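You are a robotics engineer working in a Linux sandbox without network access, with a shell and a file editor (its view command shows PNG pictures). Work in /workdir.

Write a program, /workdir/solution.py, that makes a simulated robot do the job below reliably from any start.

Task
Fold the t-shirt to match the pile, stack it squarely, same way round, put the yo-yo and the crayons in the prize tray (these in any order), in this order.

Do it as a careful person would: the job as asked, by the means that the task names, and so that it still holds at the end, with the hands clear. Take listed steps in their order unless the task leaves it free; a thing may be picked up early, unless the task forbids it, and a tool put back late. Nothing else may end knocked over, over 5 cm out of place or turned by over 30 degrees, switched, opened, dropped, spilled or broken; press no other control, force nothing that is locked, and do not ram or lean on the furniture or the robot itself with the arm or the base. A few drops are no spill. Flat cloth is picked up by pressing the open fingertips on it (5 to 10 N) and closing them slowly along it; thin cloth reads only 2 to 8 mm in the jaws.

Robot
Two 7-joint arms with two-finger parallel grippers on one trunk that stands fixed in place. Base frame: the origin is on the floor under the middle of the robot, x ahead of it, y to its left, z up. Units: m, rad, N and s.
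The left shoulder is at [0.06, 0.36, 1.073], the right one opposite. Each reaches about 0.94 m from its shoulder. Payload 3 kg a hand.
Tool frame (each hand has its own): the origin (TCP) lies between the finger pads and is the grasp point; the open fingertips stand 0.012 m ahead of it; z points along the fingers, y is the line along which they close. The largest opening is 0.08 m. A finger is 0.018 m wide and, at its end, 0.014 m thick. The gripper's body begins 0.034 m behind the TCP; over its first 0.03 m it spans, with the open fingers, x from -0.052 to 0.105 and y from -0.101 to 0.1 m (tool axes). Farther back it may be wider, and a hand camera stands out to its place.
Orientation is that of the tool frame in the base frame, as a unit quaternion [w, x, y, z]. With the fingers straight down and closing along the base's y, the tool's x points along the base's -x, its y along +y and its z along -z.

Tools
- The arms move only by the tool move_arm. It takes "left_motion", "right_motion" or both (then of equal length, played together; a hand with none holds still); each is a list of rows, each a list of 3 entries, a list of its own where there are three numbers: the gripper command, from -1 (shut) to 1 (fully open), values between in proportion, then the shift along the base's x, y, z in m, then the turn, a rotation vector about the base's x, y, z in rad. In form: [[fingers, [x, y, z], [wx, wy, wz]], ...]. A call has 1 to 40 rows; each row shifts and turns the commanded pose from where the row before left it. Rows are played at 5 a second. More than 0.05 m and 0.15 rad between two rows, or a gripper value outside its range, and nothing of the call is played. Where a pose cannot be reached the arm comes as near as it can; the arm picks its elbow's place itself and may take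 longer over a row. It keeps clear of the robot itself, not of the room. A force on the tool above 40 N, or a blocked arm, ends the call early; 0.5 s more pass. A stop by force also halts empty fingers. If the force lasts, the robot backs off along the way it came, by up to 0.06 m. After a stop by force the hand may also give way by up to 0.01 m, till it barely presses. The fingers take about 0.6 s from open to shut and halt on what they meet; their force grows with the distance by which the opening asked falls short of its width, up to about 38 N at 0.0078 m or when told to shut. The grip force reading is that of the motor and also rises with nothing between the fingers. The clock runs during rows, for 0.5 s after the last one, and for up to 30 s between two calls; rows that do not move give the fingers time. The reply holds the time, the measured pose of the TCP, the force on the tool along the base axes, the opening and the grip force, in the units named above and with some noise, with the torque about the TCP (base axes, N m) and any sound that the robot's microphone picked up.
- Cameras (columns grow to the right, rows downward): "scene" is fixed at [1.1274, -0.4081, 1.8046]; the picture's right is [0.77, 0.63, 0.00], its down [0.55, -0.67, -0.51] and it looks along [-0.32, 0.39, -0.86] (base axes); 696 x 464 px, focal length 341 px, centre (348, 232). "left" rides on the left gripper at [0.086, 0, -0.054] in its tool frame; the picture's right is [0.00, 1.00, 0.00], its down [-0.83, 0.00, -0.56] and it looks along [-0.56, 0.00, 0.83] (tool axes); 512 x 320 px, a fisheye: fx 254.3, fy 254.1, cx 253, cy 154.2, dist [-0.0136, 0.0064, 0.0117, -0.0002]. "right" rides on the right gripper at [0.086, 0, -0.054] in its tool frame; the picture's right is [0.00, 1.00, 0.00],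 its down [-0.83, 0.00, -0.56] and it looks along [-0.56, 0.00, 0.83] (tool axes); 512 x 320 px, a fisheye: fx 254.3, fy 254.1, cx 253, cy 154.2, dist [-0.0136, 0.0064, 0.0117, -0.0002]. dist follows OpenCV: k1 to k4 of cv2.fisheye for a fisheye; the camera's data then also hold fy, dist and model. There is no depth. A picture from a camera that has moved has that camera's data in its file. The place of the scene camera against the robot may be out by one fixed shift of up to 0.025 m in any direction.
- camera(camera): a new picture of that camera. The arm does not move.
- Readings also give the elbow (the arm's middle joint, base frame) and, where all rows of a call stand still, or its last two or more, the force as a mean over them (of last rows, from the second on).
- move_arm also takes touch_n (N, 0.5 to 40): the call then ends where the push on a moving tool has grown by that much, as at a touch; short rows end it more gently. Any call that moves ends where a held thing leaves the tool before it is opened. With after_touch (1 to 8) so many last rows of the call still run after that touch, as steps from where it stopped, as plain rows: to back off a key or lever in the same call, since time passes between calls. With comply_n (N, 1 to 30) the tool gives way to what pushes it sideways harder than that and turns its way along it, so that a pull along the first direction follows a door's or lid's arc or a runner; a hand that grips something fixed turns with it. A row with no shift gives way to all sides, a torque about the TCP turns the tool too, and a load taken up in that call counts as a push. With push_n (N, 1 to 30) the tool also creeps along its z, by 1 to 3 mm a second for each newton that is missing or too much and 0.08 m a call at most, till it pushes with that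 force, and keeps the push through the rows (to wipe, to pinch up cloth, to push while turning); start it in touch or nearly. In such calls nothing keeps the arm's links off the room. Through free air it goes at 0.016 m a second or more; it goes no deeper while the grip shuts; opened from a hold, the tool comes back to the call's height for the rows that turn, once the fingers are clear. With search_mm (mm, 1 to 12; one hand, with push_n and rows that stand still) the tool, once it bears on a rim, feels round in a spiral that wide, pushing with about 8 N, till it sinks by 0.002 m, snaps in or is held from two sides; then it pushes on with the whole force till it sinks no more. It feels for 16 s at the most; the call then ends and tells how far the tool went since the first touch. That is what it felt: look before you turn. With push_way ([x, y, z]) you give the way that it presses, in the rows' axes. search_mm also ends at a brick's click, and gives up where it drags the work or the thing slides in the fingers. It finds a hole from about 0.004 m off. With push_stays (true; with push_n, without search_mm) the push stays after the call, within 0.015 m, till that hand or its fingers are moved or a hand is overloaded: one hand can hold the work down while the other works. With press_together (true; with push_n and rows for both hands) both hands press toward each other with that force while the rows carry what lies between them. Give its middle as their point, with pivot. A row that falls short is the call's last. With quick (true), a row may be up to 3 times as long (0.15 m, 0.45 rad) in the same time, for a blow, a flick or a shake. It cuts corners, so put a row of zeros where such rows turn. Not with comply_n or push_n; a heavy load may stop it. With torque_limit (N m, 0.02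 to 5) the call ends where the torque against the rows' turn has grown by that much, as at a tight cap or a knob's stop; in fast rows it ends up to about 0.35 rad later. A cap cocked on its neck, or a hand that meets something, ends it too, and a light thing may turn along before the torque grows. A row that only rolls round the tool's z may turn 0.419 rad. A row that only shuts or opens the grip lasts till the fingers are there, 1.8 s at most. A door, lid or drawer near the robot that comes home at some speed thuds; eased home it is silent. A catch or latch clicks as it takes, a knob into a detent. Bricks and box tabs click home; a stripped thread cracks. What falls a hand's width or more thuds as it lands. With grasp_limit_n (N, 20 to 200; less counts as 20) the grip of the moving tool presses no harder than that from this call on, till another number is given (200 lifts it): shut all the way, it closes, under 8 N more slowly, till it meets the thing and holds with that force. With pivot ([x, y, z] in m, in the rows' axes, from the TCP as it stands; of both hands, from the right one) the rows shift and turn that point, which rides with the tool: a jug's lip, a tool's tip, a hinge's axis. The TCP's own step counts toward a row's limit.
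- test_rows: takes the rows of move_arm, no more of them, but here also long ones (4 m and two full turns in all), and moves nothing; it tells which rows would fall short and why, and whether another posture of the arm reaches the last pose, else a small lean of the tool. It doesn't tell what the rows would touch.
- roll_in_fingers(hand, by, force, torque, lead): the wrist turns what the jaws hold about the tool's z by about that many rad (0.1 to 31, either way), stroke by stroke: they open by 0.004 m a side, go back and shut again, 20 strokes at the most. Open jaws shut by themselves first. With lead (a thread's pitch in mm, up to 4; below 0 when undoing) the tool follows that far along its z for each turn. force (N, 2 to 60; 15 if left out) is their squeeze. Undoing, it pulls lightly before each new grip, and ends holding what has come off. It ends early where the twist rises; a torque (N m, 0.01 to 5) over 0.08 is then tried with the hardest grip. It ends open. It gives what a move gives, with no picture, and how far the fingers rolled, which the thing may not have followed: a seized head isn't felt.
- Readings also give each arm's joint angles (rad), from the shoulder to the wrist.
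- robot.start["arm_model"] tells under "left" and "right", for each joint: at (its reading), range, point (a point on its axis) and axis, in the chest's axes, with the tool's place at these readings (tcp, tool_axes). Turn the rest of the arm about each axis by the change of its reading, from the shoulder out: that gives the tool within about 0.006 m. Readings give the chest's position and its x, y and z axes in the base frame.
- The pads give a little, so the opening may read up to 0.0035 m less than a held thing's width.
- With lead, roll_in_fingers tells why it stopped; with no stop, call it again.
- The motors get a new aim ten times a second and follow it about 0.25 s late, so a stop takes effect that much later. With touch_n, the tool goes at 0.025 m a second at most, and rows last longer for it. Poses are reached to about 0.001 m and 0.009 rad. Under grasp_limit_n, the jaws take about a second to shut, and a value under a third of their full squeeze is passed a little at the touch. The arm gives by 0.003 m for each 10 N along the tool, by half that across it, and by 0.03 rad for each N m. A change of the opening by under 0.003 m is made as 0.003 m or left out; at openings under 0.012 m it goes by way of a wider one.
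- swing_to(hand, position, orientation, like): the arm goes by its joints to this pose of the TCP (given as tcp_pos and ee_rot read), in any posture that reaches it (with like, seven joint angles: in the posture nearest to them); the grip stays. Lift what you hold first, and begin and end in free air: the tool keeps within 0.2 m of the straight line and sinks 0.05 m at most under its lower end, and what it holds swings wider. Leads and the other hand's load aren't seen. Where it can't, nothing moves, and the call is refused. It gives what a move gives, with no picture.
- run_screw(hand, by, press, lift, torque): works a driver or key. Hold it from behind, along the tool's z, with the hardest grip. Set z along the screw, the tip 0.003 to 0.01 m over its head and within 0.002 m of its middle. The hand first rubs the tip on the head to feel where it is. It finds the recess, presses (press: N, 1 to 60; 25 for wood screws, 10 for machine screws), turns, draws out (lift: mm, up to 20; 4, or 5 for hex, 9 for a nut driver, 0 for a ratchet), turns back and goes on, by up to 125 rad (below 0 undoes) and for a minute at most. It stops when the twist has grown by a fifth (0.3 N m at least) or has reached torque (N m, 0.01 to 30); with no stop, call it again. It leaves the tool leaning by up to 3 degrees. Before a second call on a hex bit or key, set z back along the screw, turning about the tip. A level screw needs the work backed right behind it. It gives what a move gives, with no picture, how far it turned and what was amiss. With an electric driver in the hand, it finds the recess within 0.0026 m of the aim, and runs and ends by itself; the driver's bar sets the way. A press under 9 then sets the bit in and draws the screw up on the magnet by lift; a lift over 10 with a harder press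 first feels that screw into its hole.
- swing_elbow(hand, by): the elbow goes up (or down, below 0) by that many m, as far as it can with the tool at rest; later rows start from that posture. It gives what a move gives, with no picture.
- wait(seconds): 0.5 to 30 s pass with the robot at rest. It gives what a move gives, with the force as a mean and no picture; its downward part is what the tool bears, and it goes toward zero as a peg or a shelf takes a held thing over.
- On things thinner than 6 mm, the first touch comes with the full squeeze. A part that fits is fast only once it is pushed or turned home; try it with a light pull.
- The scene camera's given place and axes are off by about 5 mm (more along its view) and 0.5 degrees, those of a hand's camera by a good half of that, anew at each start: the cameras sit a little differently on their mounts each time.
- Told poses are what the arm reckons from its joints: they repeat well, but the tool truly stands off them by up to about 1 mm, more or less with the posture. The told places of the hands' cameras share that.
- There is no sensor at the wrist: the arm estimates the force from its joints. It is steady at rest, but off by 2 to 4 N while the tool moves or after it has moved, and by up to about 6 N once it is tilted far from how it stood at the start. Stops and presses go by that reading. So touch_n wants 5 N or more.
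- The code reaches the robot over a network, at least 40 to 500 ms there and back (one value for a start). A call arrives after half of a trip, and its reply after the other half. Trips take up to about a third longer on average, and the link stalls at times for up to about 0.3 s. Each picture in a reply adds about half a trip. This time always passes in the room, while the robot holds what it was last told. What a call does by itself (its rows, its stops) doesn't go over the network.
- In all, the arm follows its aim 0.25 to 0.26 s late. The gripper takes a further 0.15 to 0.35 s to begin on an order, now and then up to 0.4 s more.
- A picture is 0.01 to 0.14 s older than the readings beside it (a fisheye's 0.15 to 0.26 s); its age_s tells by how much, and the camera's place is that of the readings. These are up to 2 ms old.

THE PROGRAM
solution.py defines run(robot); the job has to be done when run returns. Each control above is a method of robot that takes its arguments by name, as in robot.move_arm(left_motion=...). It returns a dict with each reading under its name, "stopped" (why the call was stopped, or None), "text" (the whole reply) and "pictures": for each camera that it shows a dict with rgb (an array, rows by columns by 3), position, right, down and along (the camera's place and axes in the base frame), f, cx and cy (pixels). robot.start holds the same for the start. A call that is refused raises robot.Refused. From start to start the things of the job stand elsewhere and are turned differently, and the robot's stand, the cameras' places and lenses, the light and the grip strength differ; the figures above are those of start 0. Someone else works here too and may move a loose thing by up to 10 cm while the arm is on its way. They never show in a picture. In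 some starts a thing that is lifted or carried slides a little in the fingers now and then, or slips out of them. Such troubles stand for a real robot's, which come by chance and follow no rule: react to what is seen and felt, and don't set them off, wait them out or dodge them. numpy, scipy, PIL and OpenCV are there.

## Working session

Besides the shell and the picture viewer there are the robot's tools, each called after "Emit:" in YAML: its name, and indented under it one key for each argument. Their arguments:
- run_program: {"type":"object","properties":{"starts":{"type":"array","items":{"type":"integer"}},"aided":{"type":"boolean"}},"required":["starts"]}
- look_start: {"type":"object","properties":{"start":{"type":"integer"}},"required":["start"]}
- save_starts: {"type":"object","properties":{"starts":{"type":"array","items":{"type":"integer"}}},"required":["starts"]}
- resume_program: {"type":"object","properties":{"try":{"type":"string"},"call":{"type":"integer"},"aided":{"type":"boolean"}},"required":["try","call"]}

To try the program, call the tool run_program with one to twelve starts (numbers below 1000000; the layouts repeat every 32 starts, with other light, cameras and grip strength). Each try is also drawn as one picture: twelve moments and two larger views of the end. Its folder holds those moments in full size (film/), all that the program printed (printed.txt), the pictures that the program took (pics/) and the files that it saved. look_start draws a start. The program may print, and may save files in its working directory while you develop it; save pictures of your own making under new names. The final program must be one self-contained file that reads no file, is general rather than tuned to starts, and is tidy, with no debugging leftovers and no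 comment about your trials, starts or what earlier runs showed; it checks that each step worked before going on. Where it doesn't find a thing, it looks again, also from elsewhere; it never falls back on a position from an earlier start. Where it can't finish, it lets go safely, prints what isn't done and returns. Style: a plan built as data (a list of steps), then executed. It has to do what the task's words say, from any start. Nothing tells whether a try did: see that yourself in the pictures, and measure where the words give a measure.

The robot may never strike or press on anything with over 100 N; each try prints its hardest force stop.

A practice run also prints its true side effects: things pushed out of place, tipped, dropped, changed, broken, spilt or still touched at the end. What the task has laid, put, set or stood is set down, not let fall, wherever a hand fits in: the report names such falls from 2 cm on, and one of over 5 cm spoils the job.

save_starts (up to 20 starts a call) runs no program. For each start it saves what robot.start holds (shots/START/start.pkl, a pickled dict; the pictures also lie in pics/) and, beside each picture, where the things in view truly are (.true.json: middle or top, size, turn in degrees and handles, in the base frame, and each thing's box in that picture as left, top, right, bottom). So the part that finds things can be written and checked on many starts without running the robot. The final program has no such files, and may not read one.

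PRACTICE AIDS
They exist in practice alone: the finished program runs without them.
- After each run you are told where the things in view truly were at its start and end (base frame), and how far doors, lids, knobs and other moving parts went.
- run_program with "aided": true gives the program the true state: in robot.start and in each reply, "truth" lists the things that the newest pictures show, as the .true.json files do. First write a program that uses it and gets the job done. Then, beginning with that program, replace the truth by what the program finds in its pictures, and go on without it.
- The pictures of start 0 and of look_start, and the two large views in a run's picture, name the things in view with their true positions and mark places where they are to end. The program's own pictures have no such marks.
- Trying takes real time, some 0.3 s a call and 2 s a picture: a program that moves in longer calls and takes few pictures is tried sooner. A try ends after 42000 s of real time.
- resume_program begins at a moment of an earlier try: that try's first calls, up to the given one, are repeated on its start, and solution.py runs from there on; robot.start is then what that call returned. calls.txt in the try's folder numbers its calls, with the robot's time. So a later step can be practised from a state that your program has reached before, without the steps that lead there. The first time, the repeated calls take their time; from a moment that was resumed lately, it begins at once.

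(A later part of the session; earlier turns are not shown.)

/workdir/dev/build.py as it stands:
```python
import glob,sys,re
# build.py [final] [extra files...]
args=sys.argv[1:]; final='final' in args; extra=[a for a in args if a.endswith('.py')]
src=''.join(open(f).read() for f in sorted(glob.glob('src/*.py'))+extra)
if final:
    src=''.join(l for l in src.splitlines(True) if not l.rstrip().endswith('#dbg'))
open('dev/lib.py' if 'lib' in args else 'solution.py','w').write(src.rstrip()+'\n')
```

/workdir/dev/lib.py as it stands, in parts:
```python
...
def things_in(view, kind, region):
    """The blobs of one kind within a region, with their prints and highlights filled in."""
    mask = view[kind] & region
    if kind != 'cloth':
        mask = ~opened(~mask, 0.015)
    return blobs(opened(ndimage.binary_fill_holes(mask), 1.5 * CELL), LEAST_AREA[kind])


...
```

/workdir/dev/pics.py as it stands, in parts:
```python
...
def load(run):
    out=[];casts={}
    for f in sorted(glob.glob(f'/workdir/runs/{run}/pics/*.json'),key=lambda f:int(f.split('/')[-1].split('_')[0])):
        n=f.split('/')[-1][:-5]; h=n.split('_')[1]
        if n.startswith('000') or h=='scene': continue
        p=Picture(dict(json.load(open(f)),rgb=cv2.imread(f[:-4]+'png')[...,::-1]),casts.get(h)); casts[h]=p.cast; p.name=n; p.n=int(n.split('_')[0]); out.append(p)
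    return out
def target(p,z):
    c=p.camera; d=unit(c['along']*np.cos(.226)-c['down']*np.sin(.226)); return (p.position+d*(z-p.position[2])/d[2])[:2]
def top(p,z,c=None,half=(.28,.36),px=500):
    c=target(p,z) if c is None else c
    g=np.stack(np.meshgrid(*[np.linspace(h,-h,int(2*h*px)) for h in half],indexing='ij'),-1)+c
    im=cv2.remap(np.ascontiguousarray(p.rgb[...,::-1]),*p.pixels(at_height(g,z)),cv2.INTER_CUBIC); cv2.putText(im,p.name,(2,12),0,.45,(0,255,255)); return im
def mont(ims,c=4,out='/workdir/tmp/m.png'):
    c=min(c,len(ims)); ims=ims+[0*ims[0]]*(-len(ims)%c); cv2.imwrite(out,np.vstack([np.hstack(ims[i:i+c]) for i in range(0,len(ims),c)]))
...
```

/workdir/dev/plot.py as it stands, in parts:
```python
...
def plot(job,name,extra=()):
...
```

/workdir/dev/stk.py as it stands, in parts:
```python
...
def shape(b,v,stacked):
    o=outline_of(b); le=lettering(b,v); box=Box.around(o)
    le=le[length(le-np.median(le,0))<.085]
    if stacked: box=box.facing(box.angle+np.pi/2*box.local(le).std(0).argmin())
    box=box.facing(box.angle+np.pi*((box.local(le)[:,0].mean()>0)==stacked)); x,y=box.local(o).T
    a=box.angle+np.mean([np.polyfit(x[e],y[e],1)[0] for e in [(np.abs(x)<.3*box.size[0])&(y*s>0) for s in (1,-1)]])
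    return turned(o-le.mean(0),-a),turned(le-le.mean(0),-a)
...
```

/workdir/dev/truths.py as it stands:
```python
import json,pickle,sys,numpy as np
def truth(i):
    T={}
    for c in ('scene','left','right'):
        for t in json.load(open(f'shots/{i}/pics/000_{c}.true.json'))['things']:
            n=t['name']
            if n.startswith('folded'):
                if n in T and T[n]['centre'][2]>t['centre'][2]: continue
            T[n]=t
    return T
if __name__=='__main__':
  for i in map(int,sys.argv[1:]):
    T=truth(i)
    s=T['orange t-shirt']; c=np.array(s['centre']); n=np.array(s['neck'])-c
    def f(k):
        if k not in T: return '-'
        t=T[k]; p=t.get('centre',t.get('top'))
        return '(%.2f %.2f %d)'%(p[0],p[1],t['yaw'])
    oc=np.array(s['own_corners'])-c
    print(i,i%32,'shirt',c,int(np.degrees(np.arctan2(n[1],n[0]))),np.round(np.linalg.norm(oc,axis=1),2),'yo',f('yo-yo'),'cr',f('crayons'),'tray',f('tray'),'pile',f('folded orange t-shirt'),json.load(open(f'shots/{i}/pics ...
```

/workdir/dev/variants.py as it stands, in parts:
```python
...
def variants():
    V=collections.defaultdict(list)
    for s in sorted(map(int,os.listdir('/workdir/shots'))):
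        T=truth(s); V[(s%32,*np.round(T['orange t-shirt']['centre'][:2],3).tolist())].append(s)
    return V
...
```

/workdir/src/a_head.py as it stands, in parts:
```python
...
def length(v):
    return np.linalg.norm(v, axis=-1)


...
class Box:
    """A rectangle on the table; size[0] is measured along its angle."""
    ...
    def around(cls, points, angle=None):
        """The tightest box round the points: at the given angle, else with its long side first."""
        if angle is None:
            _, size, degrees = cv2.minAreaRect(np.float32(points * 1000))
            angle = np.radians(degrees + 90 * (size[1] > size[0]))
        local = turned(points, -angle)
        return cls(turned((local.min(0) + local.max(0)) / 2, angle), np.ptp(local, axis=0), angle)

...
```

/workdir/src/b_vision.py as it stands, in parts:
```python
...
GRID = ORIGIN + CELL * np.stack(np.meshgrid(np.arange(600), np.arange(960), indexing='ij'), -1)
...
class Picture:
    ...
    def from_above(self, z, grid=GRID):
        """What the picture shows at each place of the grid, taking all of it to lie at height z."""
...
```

Emit:
run_program:
  starts: [281,310,293,294,295,296,297,298,299,400,401,402]

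```text
start 281: the program ran to its end; ended at 603 s after 208 calls; force stops 0; side effects: none; picture: runs/047_start281/film.png
truly, at the start (base frame, m): orange t-shirt middle [0.476, 0.149, 0.776], its own corners (two of the hem, then the upper outer ends) [[0.5, 0.095, 0.755], [0.453, 0.12, 0.751], [0.509, 0.16, 0.751], [0.33, 0.144, 0.757]], the middle of its top edge [0.436, 0.188, 0.751], 20% lying open; yo-yo middle [0.717, 0.103, 0.766], turned -106.0 degrees; tray top [0.806, -0.494, 0.754], turned -89.0 degrees; crayons middle [0.694, 0.315, 0.76], turned -134.0 degrees; folded orange t-shirt middle [0.518, -0.459, 0.781], turned -96.0 degrees; folded orange t-shirt middle [0.515, -0.474, 0.76], turned -99.0 degrees; pizza box leaflet middle [0.89, 0.153, 0.882], turned -88.0 degrees
truly, at the end (base frame, m): orange t-shirt middle [0.509, -0.459, 0.805], its own corners (two of the hem, then the upper outer ends) [[0.646, -0.367, 0.797], [0.647, -0.505, 0.805], [0.519, -0.528, 0.803], [0.566, -0.456, 0.797]], the middle of its top edge [0.616, -0.478, 0.805], 29% lying open; yo-yo middle [0.81, -0.54, 0.77], turned -49.0 degrees; tray top [0.806, -0.494, 0.754], turned -89.0 degrees; crayons middle [0.804, -0.46, 0.764], turned -155.0 degrees
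Trouble: a move ended early (stopped in row 5 (right hand): the held thing left the tool; the commanded pose is now the measured one)
Trouble: a move ended early (stopped in row 7 (left hand): the held thing left the tool; the commanded pose is now the measured one)
All done.

start 310: the program ran to its end; ended at 488 s after 183 calls; force stops 0; side effects: none; picture: runs/047_start310/film.png
truly, at the start (base frame, m): orange t-shirt middle [0.448, 0.119, 0.764], its own corners (two of the hem, then the upper outer ends) [[0.488, 0.074, 0.743], [0.435, 0.084, 0.739], [0.477, 0.139, 0.739], [0.31, 0.07, 0.745]], the middle of its top edge [0.399, 0.144, 0.739], 20% lying open; yo-yo middle [0.605, 0.04, 0.754], turned -77.0 degrees; tray top [0.66, -0.607, 0.742], turned -82.0 degrees; crayons middle [0.678, 0.258, 0.748], turned 108.0 degrees; pizza box leaflet middle [0.844, 0.112, 0.87], turned -91.0 degrees; folded orange t-shirt middle [0.415, -0.536, 0.769], turned -89.0 degrees; folded orange t-shirt middle [0.413, -0.544, 0.748], turned -92.0 degrees; prize tray middle [0.66, -0.607, 0.753], turned -82.0 degrees
truly, at the end (base frame, m): orange t-shirt middle [0.424, -0.539, 0.796], its own corners (two of the hem, then the upper outer ends) [[0.508, -0.501, 0.785], [0.549, -0.595, 0.778], [0.468, -0.567, 0.799], [0.468, -0.524, 0.799]], the middle of its top edge [0.547, -0.525, 0.78], 29% lying open; yo-yo middle [0.654, -0.57, 0.758], turned -13.0 degrees; tray top [0.66, -0.607, 0.742], turned -82.0 degrees; crayons middle [0.667, -0.642, 0.752], turned 169.0 degrees
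Trouble: the yo-yo is not in the jaws
All done.

start 293: the program ran to its end; ended at 612 s after 210 calls; force stops 0; side effects: none; picture: runs/047_start293/film.png
truly, at the start (base frame, m): orange t-shirt middle [0.507, 0.005, 0.757], its own corners (two of the hem, then the upper outer ends) [[0.535, -0.048, 0.736], [0.486, -0.026, 0.732], [0.539, 0.017, 0.731], [0.362, -0.009, 0.737]], the middle of its top edge [0.465, 0.042, 0.732], 20% lying open; yo-yo middle [0.62, -0.086, 0.746], turned -106.0 degrees; tray top [0.872, -0.599, 0.734], turned -103.0 degrees; crayons middle [0.67, 0.067, 0.74], turned -91.0 degrees; pizza box leaflet middle [0.856, 0.015, 0.863], turned -84.0 degrees
truly, at the end (base frame, m): orange t-shirt middle [0.535, -0.71, 0.784], its own corners (two of the hem, then the upper outer ends) [[0.632, -0.602, 0.778], [0.669, -0.72, 0.778], [0.555, -0.705, 0.777], [0.576, -0.669, 0.777]], the middle of its top edge [0.641, -0.675, 0.778], 29% lying open; yo-yo middle [0.866, -0.563, 0.75], turned -70.0 degrees; tray top [0.881, -0.602, 0.734], turned -103.0 degrees; crayons middle [0.875, -0.634, 0.744], turned -6.0 degrees
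Trouble: something is in the way of the crayons
Trouble: something is in the way of the crayons
All done.

start 294: the program ran to its end; ended at 579 s after 220 calls; force stops 0; side effects: none; picture: runs/047_start294/film.png
truly, at the start (base frame, m): orange t-shirt middle [0.687, 0.275, 0.773], its own corners (two of the hem, then the upper outer ends) [[0.719, 0.225, 0.752], [0.668, 0.242, 0.748], [0.718, 0.29, 0.747], [0.543, 0.248, 0.753]], the middle of its top edge [0.642, 0.308, 0.748], 20% lying open; yo-yo middle [0.846, 0.091, 0.762], turned -92.0 degrees; tray top [0.927, -0.449, 0.75], turned -116.0 degrees; crayons middle [0.873, 0.277, 0.756], turned -63.0 degrees; folded orange t-shirt middle [0.557, -0.465, 0.777], turned -102.0 degrees; folded orange t-shirt middle [0.552, -0.478, 0.756], turned -105.0 degrees
truly, at the end (base frame, m): orange t-shirt middle [0.56, -0.465, 0.802], its own corners (two of the hem, then the upper outer ends) [[0.695, -0.443, 0.798], [0.689, -0.544, 0.789], [0.598, -0.465, 0.793], [0.615, -0.465, 0.802]], the middle of its top edge [0.662, -0.488, 0.812], 28% lying open; yo-yo middle [0.894, -0.466, 0.766], turned -6.0 degrees; tray top [0.926, -0.446, 0.75], turned -117.0 degrees; crayons middle [0.942, -0.412, 0.76], turned -30.0 degrees
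Trouble: the crayons is not between the fingers
Trouble: the yo-yo is not in the jaws
All done.

start 295: the program ran to its end; ended at 526 s after 204 calls; force stops 0; side effects: none; picture: runs/047_start295/film.png
truly, at the start (base frame, m): orange t-shirt middle [0.558, 0.216, 0.761], its own corners (two of the hem, then the upper outer ends) [[0.578, 0.16, 0.741], [0.533, 0.189, 0.737], [0.592, 0.224, 0.736], [0.412, 0.223, 0.742]], the middle of its top edge [0.522, 0.258, 0.737], 21% lying open; yo-yo middle [0.781, 0.104, 0.751], turned -89.0 degrees; tray top [0.824, -0.551, 0.739], turned -123.0 degrees; crayons middle [0.813, 0.288, 0.745], turned 95.0 degrees; pizza box leaflet middle [0.958, 0.181, 0.868], turned -91.0 degrees; folded orange t-shirt middle [0.553, -0.48, 0.766], turned -77.0 degrees
truly, at the end (base frame, m): orange t-shirt middle [0.552, -0.48, 0.79], its own corners (two of the hem, then the upper outer ends) [[0.653, -0.412, 0.788], [0.695, -0.483, 0.789], [0.592, -0.483, 0.783], [0.608, -0.471, 0.793]], the middle of its top edge [0.666, -0.459, 0.795], 28% lying open; yo-yo middle [0.838, -0.527, 0.755], turned 157.0 degrees; tray top [0.824, -0.551, 0.739], turned -123.0 degrees; crayons middle [0.805, -0.579, 0.749], turned 125.0 degrees
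Trouble: a move ended early (stopped in row 21 (left hand): the held thing left the tool; the commanded pose is now the measured one)
Trouble: a move ended early (stopped in row 4 (right hand): the held thing left the tool; the commanded pose is now the measured one)
All done.

start 296: the program ran to its end; ended at 561 s after 196 calls; force stops 0; side effects: none; picture: runs/047_start296/film.png
truly, at the start (base frame, m): orange t-shirt middle [0.5, -0.196, 0.769], its own corners (two of the hem, then the upper outer ends) [[0.535, -0.245, 0.748], [0.484, -0.229, 0.744], [0.531, -0.179, 0.743], [0.358, -0.23, 0.749]], the middle of its top edge [0.454, -0.166, 0.744], 20% lying open; yo-yo middle [0.715, -0.259, 0.758], turned 98.0 degrees; tray top [0.756, -0.786, 0.746], turned -65.0 degrees; crayons middle [0.671, -0.15, 0.752], turned -95.0 degrees; pizza box leaflet middle [0.868, -0.187, 0.875], turned -88.0 degrees
truly, at the end (base frame, m): orange t-shirt middle [0.497, -0.889, 0.797], its own corners (two of the hem, then the upper outer ends) [[0.587, -0.802, 0.791], [0.634, -0.901, 0.793], [0.543, -0.89, 0.79], [0.54, -0.86, 0.792]], the middle of its top edge [0.598, -0.838, 0.791], 28% lying open; yo-yo middle [0.735, -0.73, 0.762], turned 14.0 degrees; tray top [0.754, -0.782, 0.746], turned -65.0 degrees; crayons middle [0.75, -0.8, 0.756], turned 142.0 degrees
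Trouble: the crayons is not between the fingers
All done.

start 297: the program ran to its end; ended at 463 s after 159 calls; force stops 0; side effects: none; picture: runs/047_start297/film.png
truly, at the start (base frame, m): orange t-shirt middle [0.544, 0.111, 0.765], its own corners (two of the hem, then the upper outer ends) [[0.55, 0.051, 0.745], [0.513, 0.09, 0.741], [0.578, 0.11, 0.74], [0.403, 0.151, 0.746]], the middle of its top edge [0.518, 0.16, 0.741], 20% lying open; yo-yo middle [0.692, 0.023, 0.755], turned 102.0 degrees; tray top [0.799, -0.555, 0.743], turned -67.0 degrees; crayons middle [0.775, 0.173, 0.749], turned 21.0 degrees; folded orange t-shirt middle [0.514, -0.492, 0.77], turned -80.0 degrees; folded orange t-shirt middle [0.516, -0.494, 0.749], turned -83.0 degrees
truly, at the end (base frame, m): orange t-shirt middle [0.523, -0.493, 0.794], its own corners (two of the hem, then the upper outer ends) [[0.632, -0.42, 0.786], [0.647, -0.497, 0.788], [0.556, -0.491, 0.788], [0.571, -0.449, 0.792]], the middle of its top edge [0.633, -0.473, 0.785], 27% lying open; yo-yo middle [0.81, -0.578, 0.759], turned 107.0 degrees; tray top [0.799, -0.555, 0.743], turned -67.0 degrees; crayons middle [0.785, -0.525, 0.753], turned 4.0 degrees
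All done.

start 298: the program ran to its end; ended at 502 s after 187 calls; force stops 0; side effects: none; picture: runs/047_start298/film.png
truly, at the start (base frame, m): orange t-shirt middle [0.651, 0.572, 0.775], its own corners (two of the hem, then the upper outer ends) [[0.671, 0.516, 0.754], [0.626, 0.545, 0.751], [0.685, 0.58, 0.75], [0.505, 0.58, 0.756]], the middle of its top edge [0.615, 0.615, 0.751], 21% lying open; yo-yo middle [0.894, 0.455, 0.765], turned -78.0 degrees; tray top [0.904, -0.191, 0.753], turned -101.0 degrees; crayons middle [0.884, 0.592, 0.759], turned -109.0 degrees; folded orange t-shirt middle [0.667, -0.172, 0.78], turned -88.0 degrees; folded orange t-shirt middle [0.665, -0.18, 0.759], turned -91.0 degrees; prize tray middle [0.904, -0.191, 0.764], turned -101.0 degrees
truly, at the end (base frame, m): orange t-shirt middle [0.656, -0.165, 0.805], its own corners (two of the hem, then the upper outer ends) [[0.774, -0.128, 0.8], [0.78, -0.223, 0.792], [0.68, -0.171, 0.795], [0.692, -0.178, 0.819]], the middle of its top edge [0.77, -0.143, 0.812], 27% lying open; yo-yo middle [0.879, -0.226, 0.769], turned 39.0 degrees; tray top [0.904, -0.191, 0.753], turned -101.0 degrees; crayons middle [0.903, -0.16, 0.763], turned -12.0 degrees
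All done.

start 299: the program ran to its end; ended at 439 s after 173 calls; force stops 0; side effects: none; picture: runs/047_start299/film.png
truly, at the start (base frame, m): orange t-shirt middle [0.426, 0.192, 0.771], its own corners (two of the hem, then the upper outer ends) [[0.446, 0.136, 0.751], [0.401, 0.165, 0.747], [0.46, 0.2, 0.746], [0.28, 0.2, 0.752]], the middle of its top edge [0.39, 0.235, 0.747], 20% lying open; yo-yo middle [0.624, 0.113, 0.761], turned -153.0 degrees; tray top [0.828, -0.422, 0.749], turned -90.0 degrees; crayons middle [0.608, 0.373, 0.755], turned -72.0 degrees; pizza box leaflet middle [0.8, 0.22, 0.878], turned -83.0 degrees
truly, at the end (base frame, m): orange t-shirt middle [0.477, -0.46, 0.8], its own corners (two of the hem, then the upper outer ends) [[0.602, -0.414, 0.797], [0.602, -0.517, 0.796], [0.52, -0.446, 0.793], [0.534, -0.417, 0.796]], the middle of its top edge [0.586, -0.478, 0.798], 28% lying open; yo-yo middle [0.828, -0.397, 0.765], turned 150.0 degrees; tray top [0.828, -0.422, 0.749], turned -90.0 degrees; crayons middle [0.827, -0.459, 0.759], turned -158.0 degrees
All done.

start 400: the program ran to its end; ended at 290 s after 112 calls; force stops 0; side effects: none; picture: runs/047_start400/film.png
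truly, at the start (base frame, m): orange t-shirt middle [0.427, -0.283, 0.765], its own corners (two of the hem, then the upper outer ends) [[0.454, -0.336, 0.745], [0.405, -0.314, 0.741], [0.459, -0.271, 0.74], [0.281, -0.297, 0.746]], the middle of its top edge [0.385, -0.246, 0.741], 20% lying open; yo-yo middle [0.639, -0.346, 0.755], turned 154.0 degrees; tray top [0.72, -0.882, 0.743], turned -62.0 degrees; crayons middle [0.544, -0.112, 0.749], turned -93.0 degrees; pizza box leaflet middle [0.827, -0.268, 0.872], turned -86.0 degrees
truly, at the end (base frame, m): orange t-shirt middle [0.474, -0.339, 0.747], its own corners (two of the hem, then the upper outer ends) [[0.545, -0.09, 0.741], [0.454, -0.085, 0.743], [0.405, -0.438, 0.74], [0.452, -0.458, 0.759]], the middle of its top edge [0.466, -0.554, 0.741], 53% lying open; yo-yo middle [0.642, -0.715, 0.755], turned 177.0 degrees; tray top [0.72, -0.882, 0.743], turned -62.0 degrees; crayons middle [0.539, -0.738, 0.749], turned -92.0 degrees
Trouble: a move ended early (stopped in row 4 (right hand): the held thing left the tool; the commanded pose is now the measured one)
Trouble: there is no room for the pile where both hands reach
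Trouble: there is no room for the pile where both hands reach
Trouble: there is no room for the pile where both hands reach
Not done: slide the pile to where both hands reach it; fold the shirt in half onto the pile; see that it lies neatly; bring the tray within reach; put the crayons in the tray; put the yo-yo in the tray; see that both toys lie in the tray

start 401: the program ran to its end; ended at 408 s after 162 calls; force stops 0; side effects: none; picture: runs/047_start401/film.png
truly, at the start (base frame, m): orange t-shirt middle [0.559, 0.106, 0.767], its own corners (two of the hem, then the upper outer ends) [[0.573, 0.048, 0.746], [0.531, 0.081, 0.743], [0.593, 0.11, 0.742], [0.414, 0.127, 0.748]], the middle of its top edge [0.527, 0.151, 0.742], 20% lying open; yo-yo middle [0.753, -0.009, 0.757], turned -6.0 degrees; tray top [0.763, -0.587, 0.745], turned -93.0 degrees; crayons middle [0.764, 0.084, 0.751], turned 76.0 degrees
truly, at the end (base frame, m): orange t-shirt middle [0.487, -0.63, 0.796], its own corners (two of the hem, then the upper outer ends) [[0.626, -0.582, 0.79], [0.622, -0.705, 0.792], [0.527, -0.654, 0.793], [0.529, -0.602, 0.787]], the middle of its top edge [0.597, -0.64, 0.799], 28% lying open; yo-yo middle [0.76, -0.554, 0.761], turned 81.0 degrees; tray top [0.763, -0.587, 0.745], turned -93.0 degrees; crayons middle [0.76, -0.619, 0.755], turned 18.0 degrees
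All done.

start 402: the program ran to its end; ended at 522 s after 197 calls; force stops 0; side effects: none; picture: runs/047_start402/film.png
truly, at the start (base frame, m): orange t-shirt middle [0.472, 0.361, 0.769], its own corners (two of the hem, then the upper outer ends) [[0.501, 0.309, 0.748], [0.452, 0.33, 0.744], [0.504, 0.375, 0.744], [0.327, 0.344, 0.749]], the middle of its top edge [0.43, 0.397, 0.744], 20% lying open; yo-yo middle [0.695, 0.346, 0.758], turned 141.0 degrees; tray top [0.872, -0.316, 0.746], turned -88.0 degrees; crayons middle [0.605, 0.509, 0.752], turned -98.0 degrees
truly, at the end (base frame, m): orange t-shirt middle [0.552, -0.395, 0.798], its own corners (two of the hem, then the upper outer ends) [[0.688, -0.352, 0.789], [0.683, -0.437, 0.8], [0.575, -0.41, 0.789], [0.59, -0.373, 0.791]], the middle of its top edge [0.663, -0.395, 0.802], 27% lying open; yo-yo middle [0.86, -0.286, 0.762], turned 115.0 degrees; tray top [0.872, -0.316, 0.746], turned -88.0 degrees; crayons middle [0.872, -0.351, 0.756], turned -20.0 degrees
Trouble: a move ended early (stopped in row 6 (left hand): the held thing left the tool; the commanded pose is now the measured one)
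Trouble: a move ended early (stopped in row 5 (left hand): the held thing left the tool; the commanded pose is now the measured one)
All done.
```

```bash
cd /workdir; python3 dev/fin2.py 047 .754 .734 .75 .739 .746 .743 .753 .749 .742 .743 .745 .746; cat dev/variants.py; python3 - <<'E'
import sys; sys.path.insert(0,'/workdir/dev')
from variants import variants
for k,v in sorted(variants().items(),key=lambda kv:kv[1][0]%32):
    if v[0]%32 in (1,2,5,16): print(v[0]%32,v)
E
```

```text
281 168_right pile [0.233 0.21 ] size [0.246 0.223] edges [-0.002  0.002  0.015  0.014] out 0.005 turn 3.6 print -0.003
293 158_right pile [0.232 0.207] size [0.241 0.218] edges [-0.     0.     0.011  0.011] out 0.003 turn 1.4 print 0.001
294 180_right pile [0.232 0.209] size [0.253 0.218] edges [0.004 0.004 0.016 0.005] out 0.004 turn -0.1 print -0.001
295 136_right pile [0.229 0.207] size [0.24 0.22] edges [0.003 0.001 0.011 0.012] out 0.007 turn 3.1 print -0.005
297 145_right pile [0.231 0.209] size [0.242 0.209] edges [ 0.     0.     0.013 -0.002] out 0.005 turn 1.6 print -0.002
298 146_right pile [0.23  0.205] size [0.235 0.22 ] edges [0.003 0.005 0.002 0.01 ] out 0.004 turn 0.0 print 0.006
299 143_right pile [0.233 0.208] size [0.241 0.216] edges [0.006 0.006 0.003 0.001] out 0.004 turn -0.7 print 0.001
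310 157_right pile [0.229 0.208] size [0.24  0.223] edges [-0.     0.008  0.007  0.007] out 0.002 turn -2.0 print 0.010
401 144_right pile [0.234 0.21 ] size [0.249 0.221] edges [ 0.002 -0.002  0.011  0.013] out 0.003 turn -1.0 print 0.002
402 130_right pile [0.232 0.21 ] size [0.242 0.207] edges [-0.001 -0.004  0.012  0.001] out 0.002 turn -0.7 print 0.004
import os,sys,collections,numpy as np
sys.path.insert(0,'/workdir/dev')
from truths import truth
def variants():
    V=collections.defaultdict(list)
    for s in sorted(map(int,os.listdir('/workdir/shots'))):
        T=truth(s); V[(s%32,*np.round(T['orange t-shirt']['centre'][:2],3).tolist())].append(s)
    return V
if __name__=='__main__':
    V=variants(); n=collections.Counter(map(len,V.values())); print(len(V),sorted(n.items()))
    if len(sys.argv)>1:
        for l in range(32): print(l,*['%s%s'%(k[1:],v[:1]+[len(v)]) for k,v in V.items() if k[0]==l])
1 [1, 65]
1 [33, 1121]
1 [97, 321, 353, 1025, 1153]
1 [225, 1089]
1 [1057]
2 [2, 322, 354]
2 [34, 66, 98, 1154]
2 [226, 1026]
2 [1058]
2 [1090]
2 [1122]
5 [5, 101, 165, 1125]
5 [37, 133, 1029]
5 [69, 325, 357]
5 [229]
5 [1061]
5 [1093]
16 [16, 48, 304, 336, 368, 1072]
16 [80]
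16 [208, 1136]
16 [1008, 1040, 1104]
```

View /workdir/tmp/m.png

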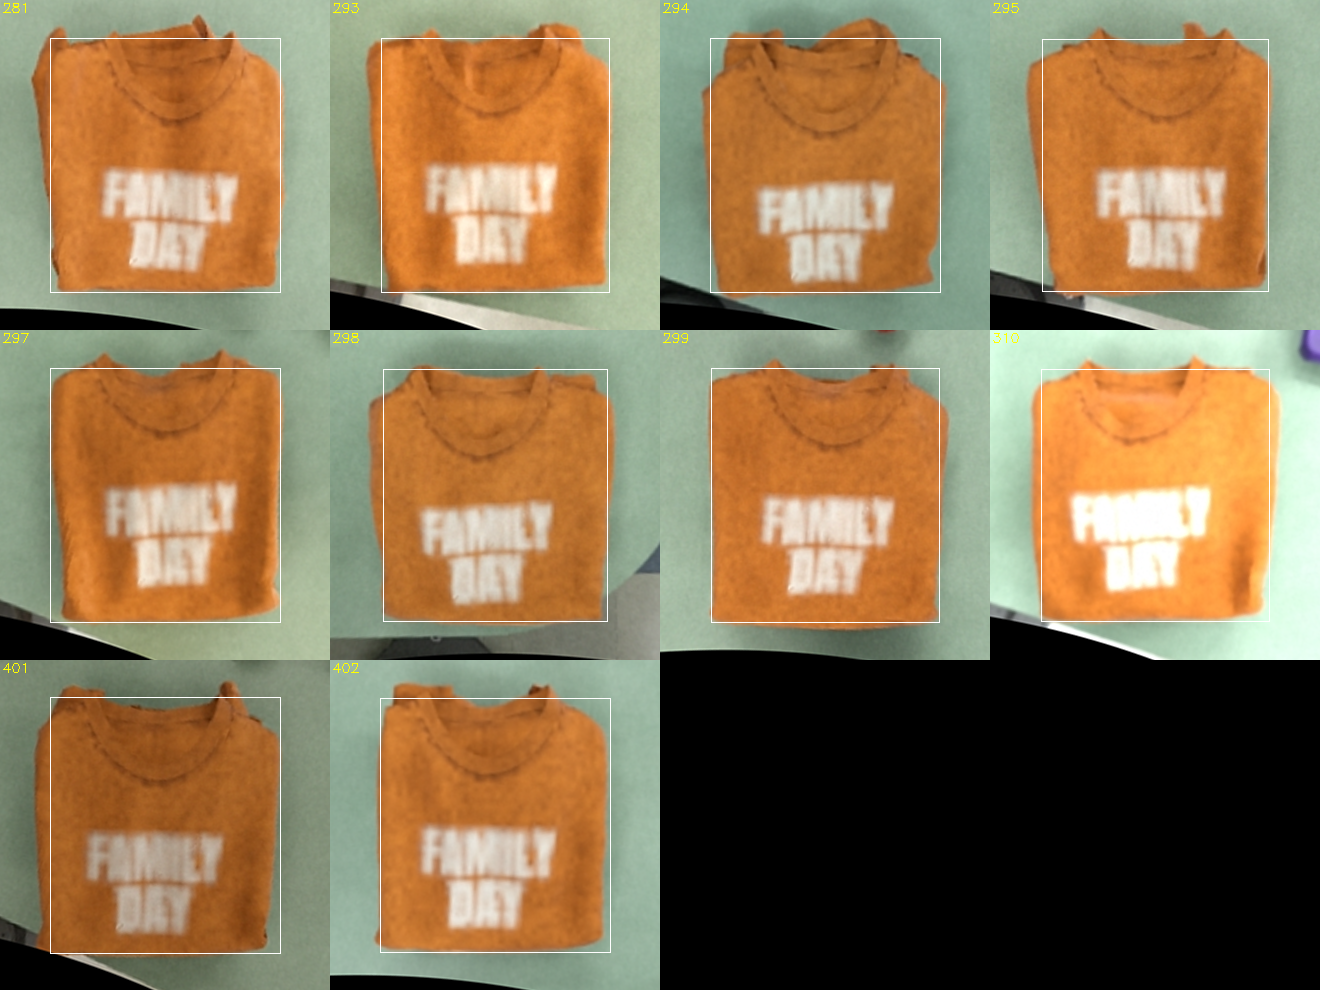

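```bash
cd /workdir; cat > tmp/a.py <<'E'
import sys; sys.path.insert(0,'dev')
from pics import *
P=load('047_start296'); z=.742; ims=[]
for p in P:
    if 125<p.n<185:
        c=target(p,z); v=p.from_above(z+.0585); bl=[b for b in things_in(v,'cloth',length(GRID-c)<.25) if length(GRID[b].mean(0)-c)<.1]
        if bl:
            b=Box.around(GRID[bl[0]]); print(p.name,b.centre,b.size,np.degrees(b.angle).round(1)); ims.append(top(p,z+.0585,b.centre,(.15,.15),900))
p=[p for p in P if 12<p.n<30][0]; c=target(p,z); v=p.from_above(z+.031); b=Box.around(GRID[things_in(v,'cloth',length(GRID-c)<.25)[0]]); print('home',p.name,b.centre,b.size,np.degrees(b.angle).round(1)); ims.append(top(p,z+.031,b.centre,(.15,.15),900))
mont(ims[-5:],5); a=cv2.imread('tmp/m.png')
f=[cv2.imread(sorted(glob.glob(f'runs/047_start{s}/film/*.png'))[-1]) for s in (296,400)]; f=np.hstack([cv2.resize(i,(a.shape[1]//2,a.shape[1]//3)) for i in f]); cv2.imwrite('tmp/m.png',np.vstack([a,f]))
E
python3 tmp/a.py
```

```text
136_right [ 0.518 -0.092] [0.308 0.181] 93.4
146_right [ 0.419 -0.435] [0.216 0.194] 20.1
148_right [ 0.518 -0.09 ] [0.309 0.18 ] 93.6
167_right [ 0.412 -0.424] [0.239 0.221] 21.8
169_right [ 0.412 -0.424] [0.239 0.221] 21.8
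182_right [ 0.498 -0.882] [0.238 0.213] 20.9
184_right [ 0.497 -0.882] [0.238 0.214] 20.6
home 023_right [ 0.493 -0.901] [0.232 0.207] 18.4
```

View /workdir/tmp/m.png

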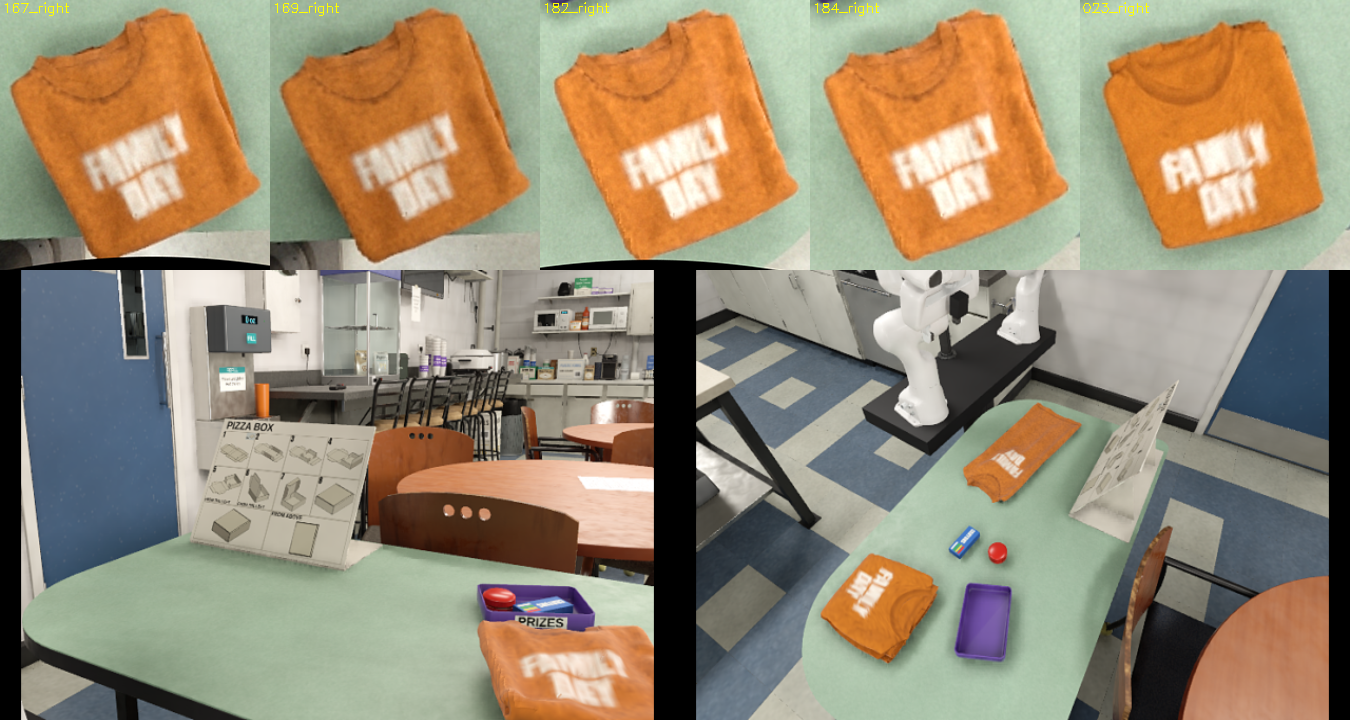

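```bash
cd /workdir; cat dev/plot.py | cut -c1-220; STOP=1 OMP_NUM_THREADS=1 python3 dev/t_fake.py 1008 226 40 97 | cut -c1-250; python3 - <<'E'
import cv2,numpy as np
I=[cv2.imread(f'/workdir/tmp/f_start{s}/plot.png') for s in (1008,226,40,97)]; print(I[0].shape)
cv2.imwrite('/workdir/tmp/m.png',np.vstack([np.hstack(I[:2]),np.hstack(I[2:])]))
E
```

```text
from lib import *
def plot(job,name,extra=()):
    t=job.table; im=np.zeros(GRID.shape[:2]+(3,),np.uint8); im[t.top]=(90,140,90); im[t.fixtures]=(200,200,200)
    px=lambda p: np.int32(np.rint((np.asarray(p)-ORIGIN)/CELL))[...,::-1]
    for h in SIDE:
        for r in (.25,.85,.9): cv2.circle(im,px(SHOULDER[h][:2]).tolist(),int(r/CELL),(255,255,0) if h=='left' else (255,0,255),1)
    for n,b in t.things.items(): cv2.polylines(im,[px(b.corners())],True,(0,140,255) if n in('pile','shirt') else (0,0,255),2)
    for b in (job.berth,*extra):
        if b: cv2.polylines(im,[px(b.corners())],True,(255,255,255),1)
    im=im[120:560,100:840][::-1,::-1].copy(); cv2.putText(im,name,(5,60),0,1.2,(0,255,255),2); cv2.imwrite('plot.png',im)
1008 23s sim234 cr17 yr17 diag flat!leaf side strip toys0 off[0.192 0.681] Trouble: there is no room for the pile where both hands reach
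226 18s sim231 cr17 yr17 diag flat side strip toys0 off[0.114 0.692] Trouble: the sides are not folded evenly
40 20s sim285 cr17 yr17 diag flat side strip one!edge toys0 off[0.107 0.382] 
97 5s sim58  toys0 off[0.05  0.656] Trouble: there is no room within reach to spread the shirt
(440, 740, 3)
```

View /workdir/tmp/m.png

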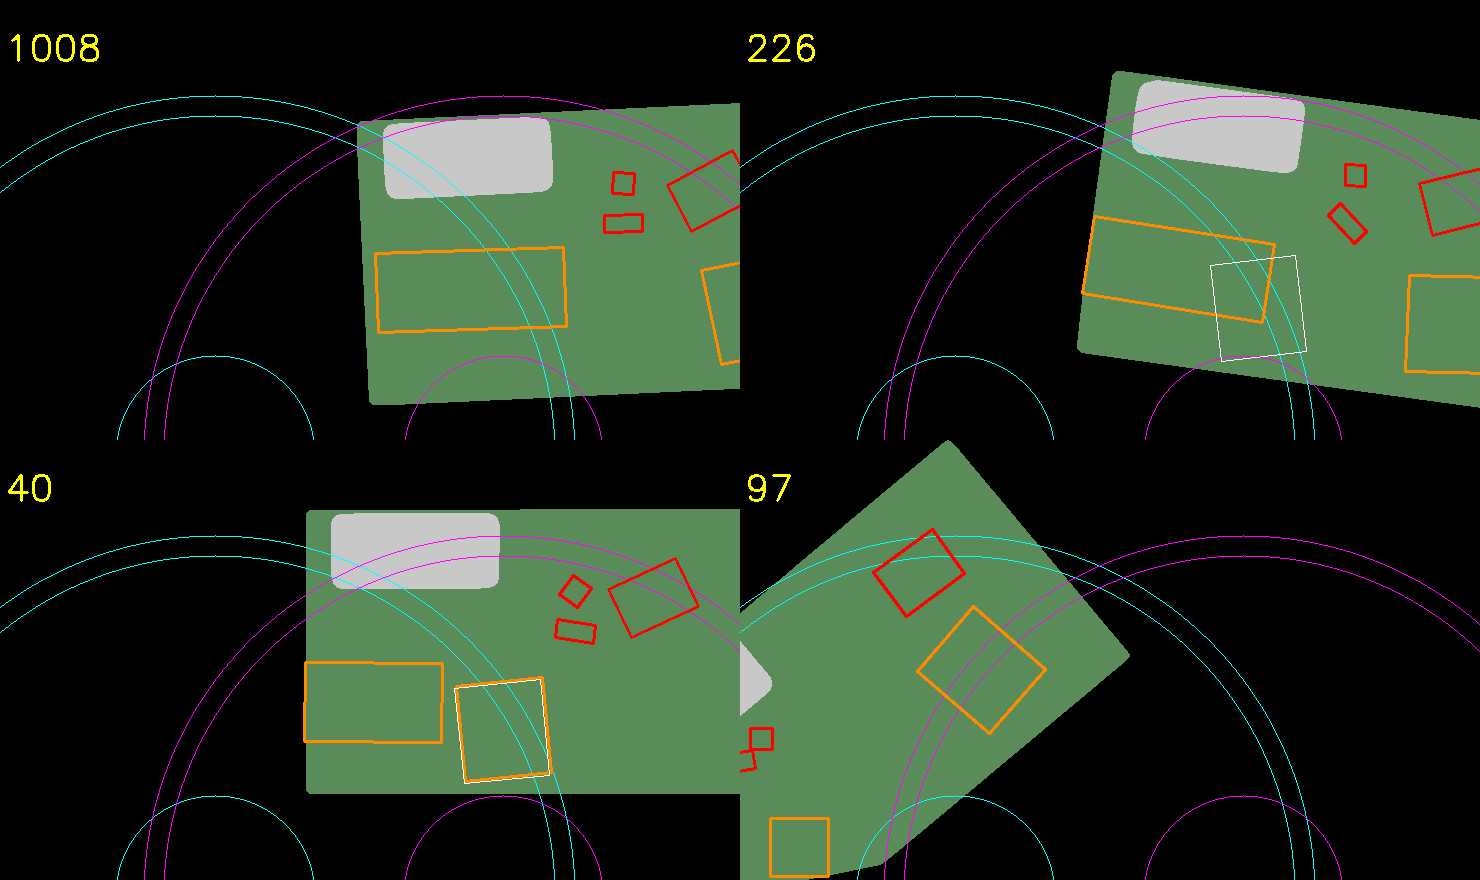

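```bash
cd /workdir; python3 dev/build.py
```

```text
(no output)
```

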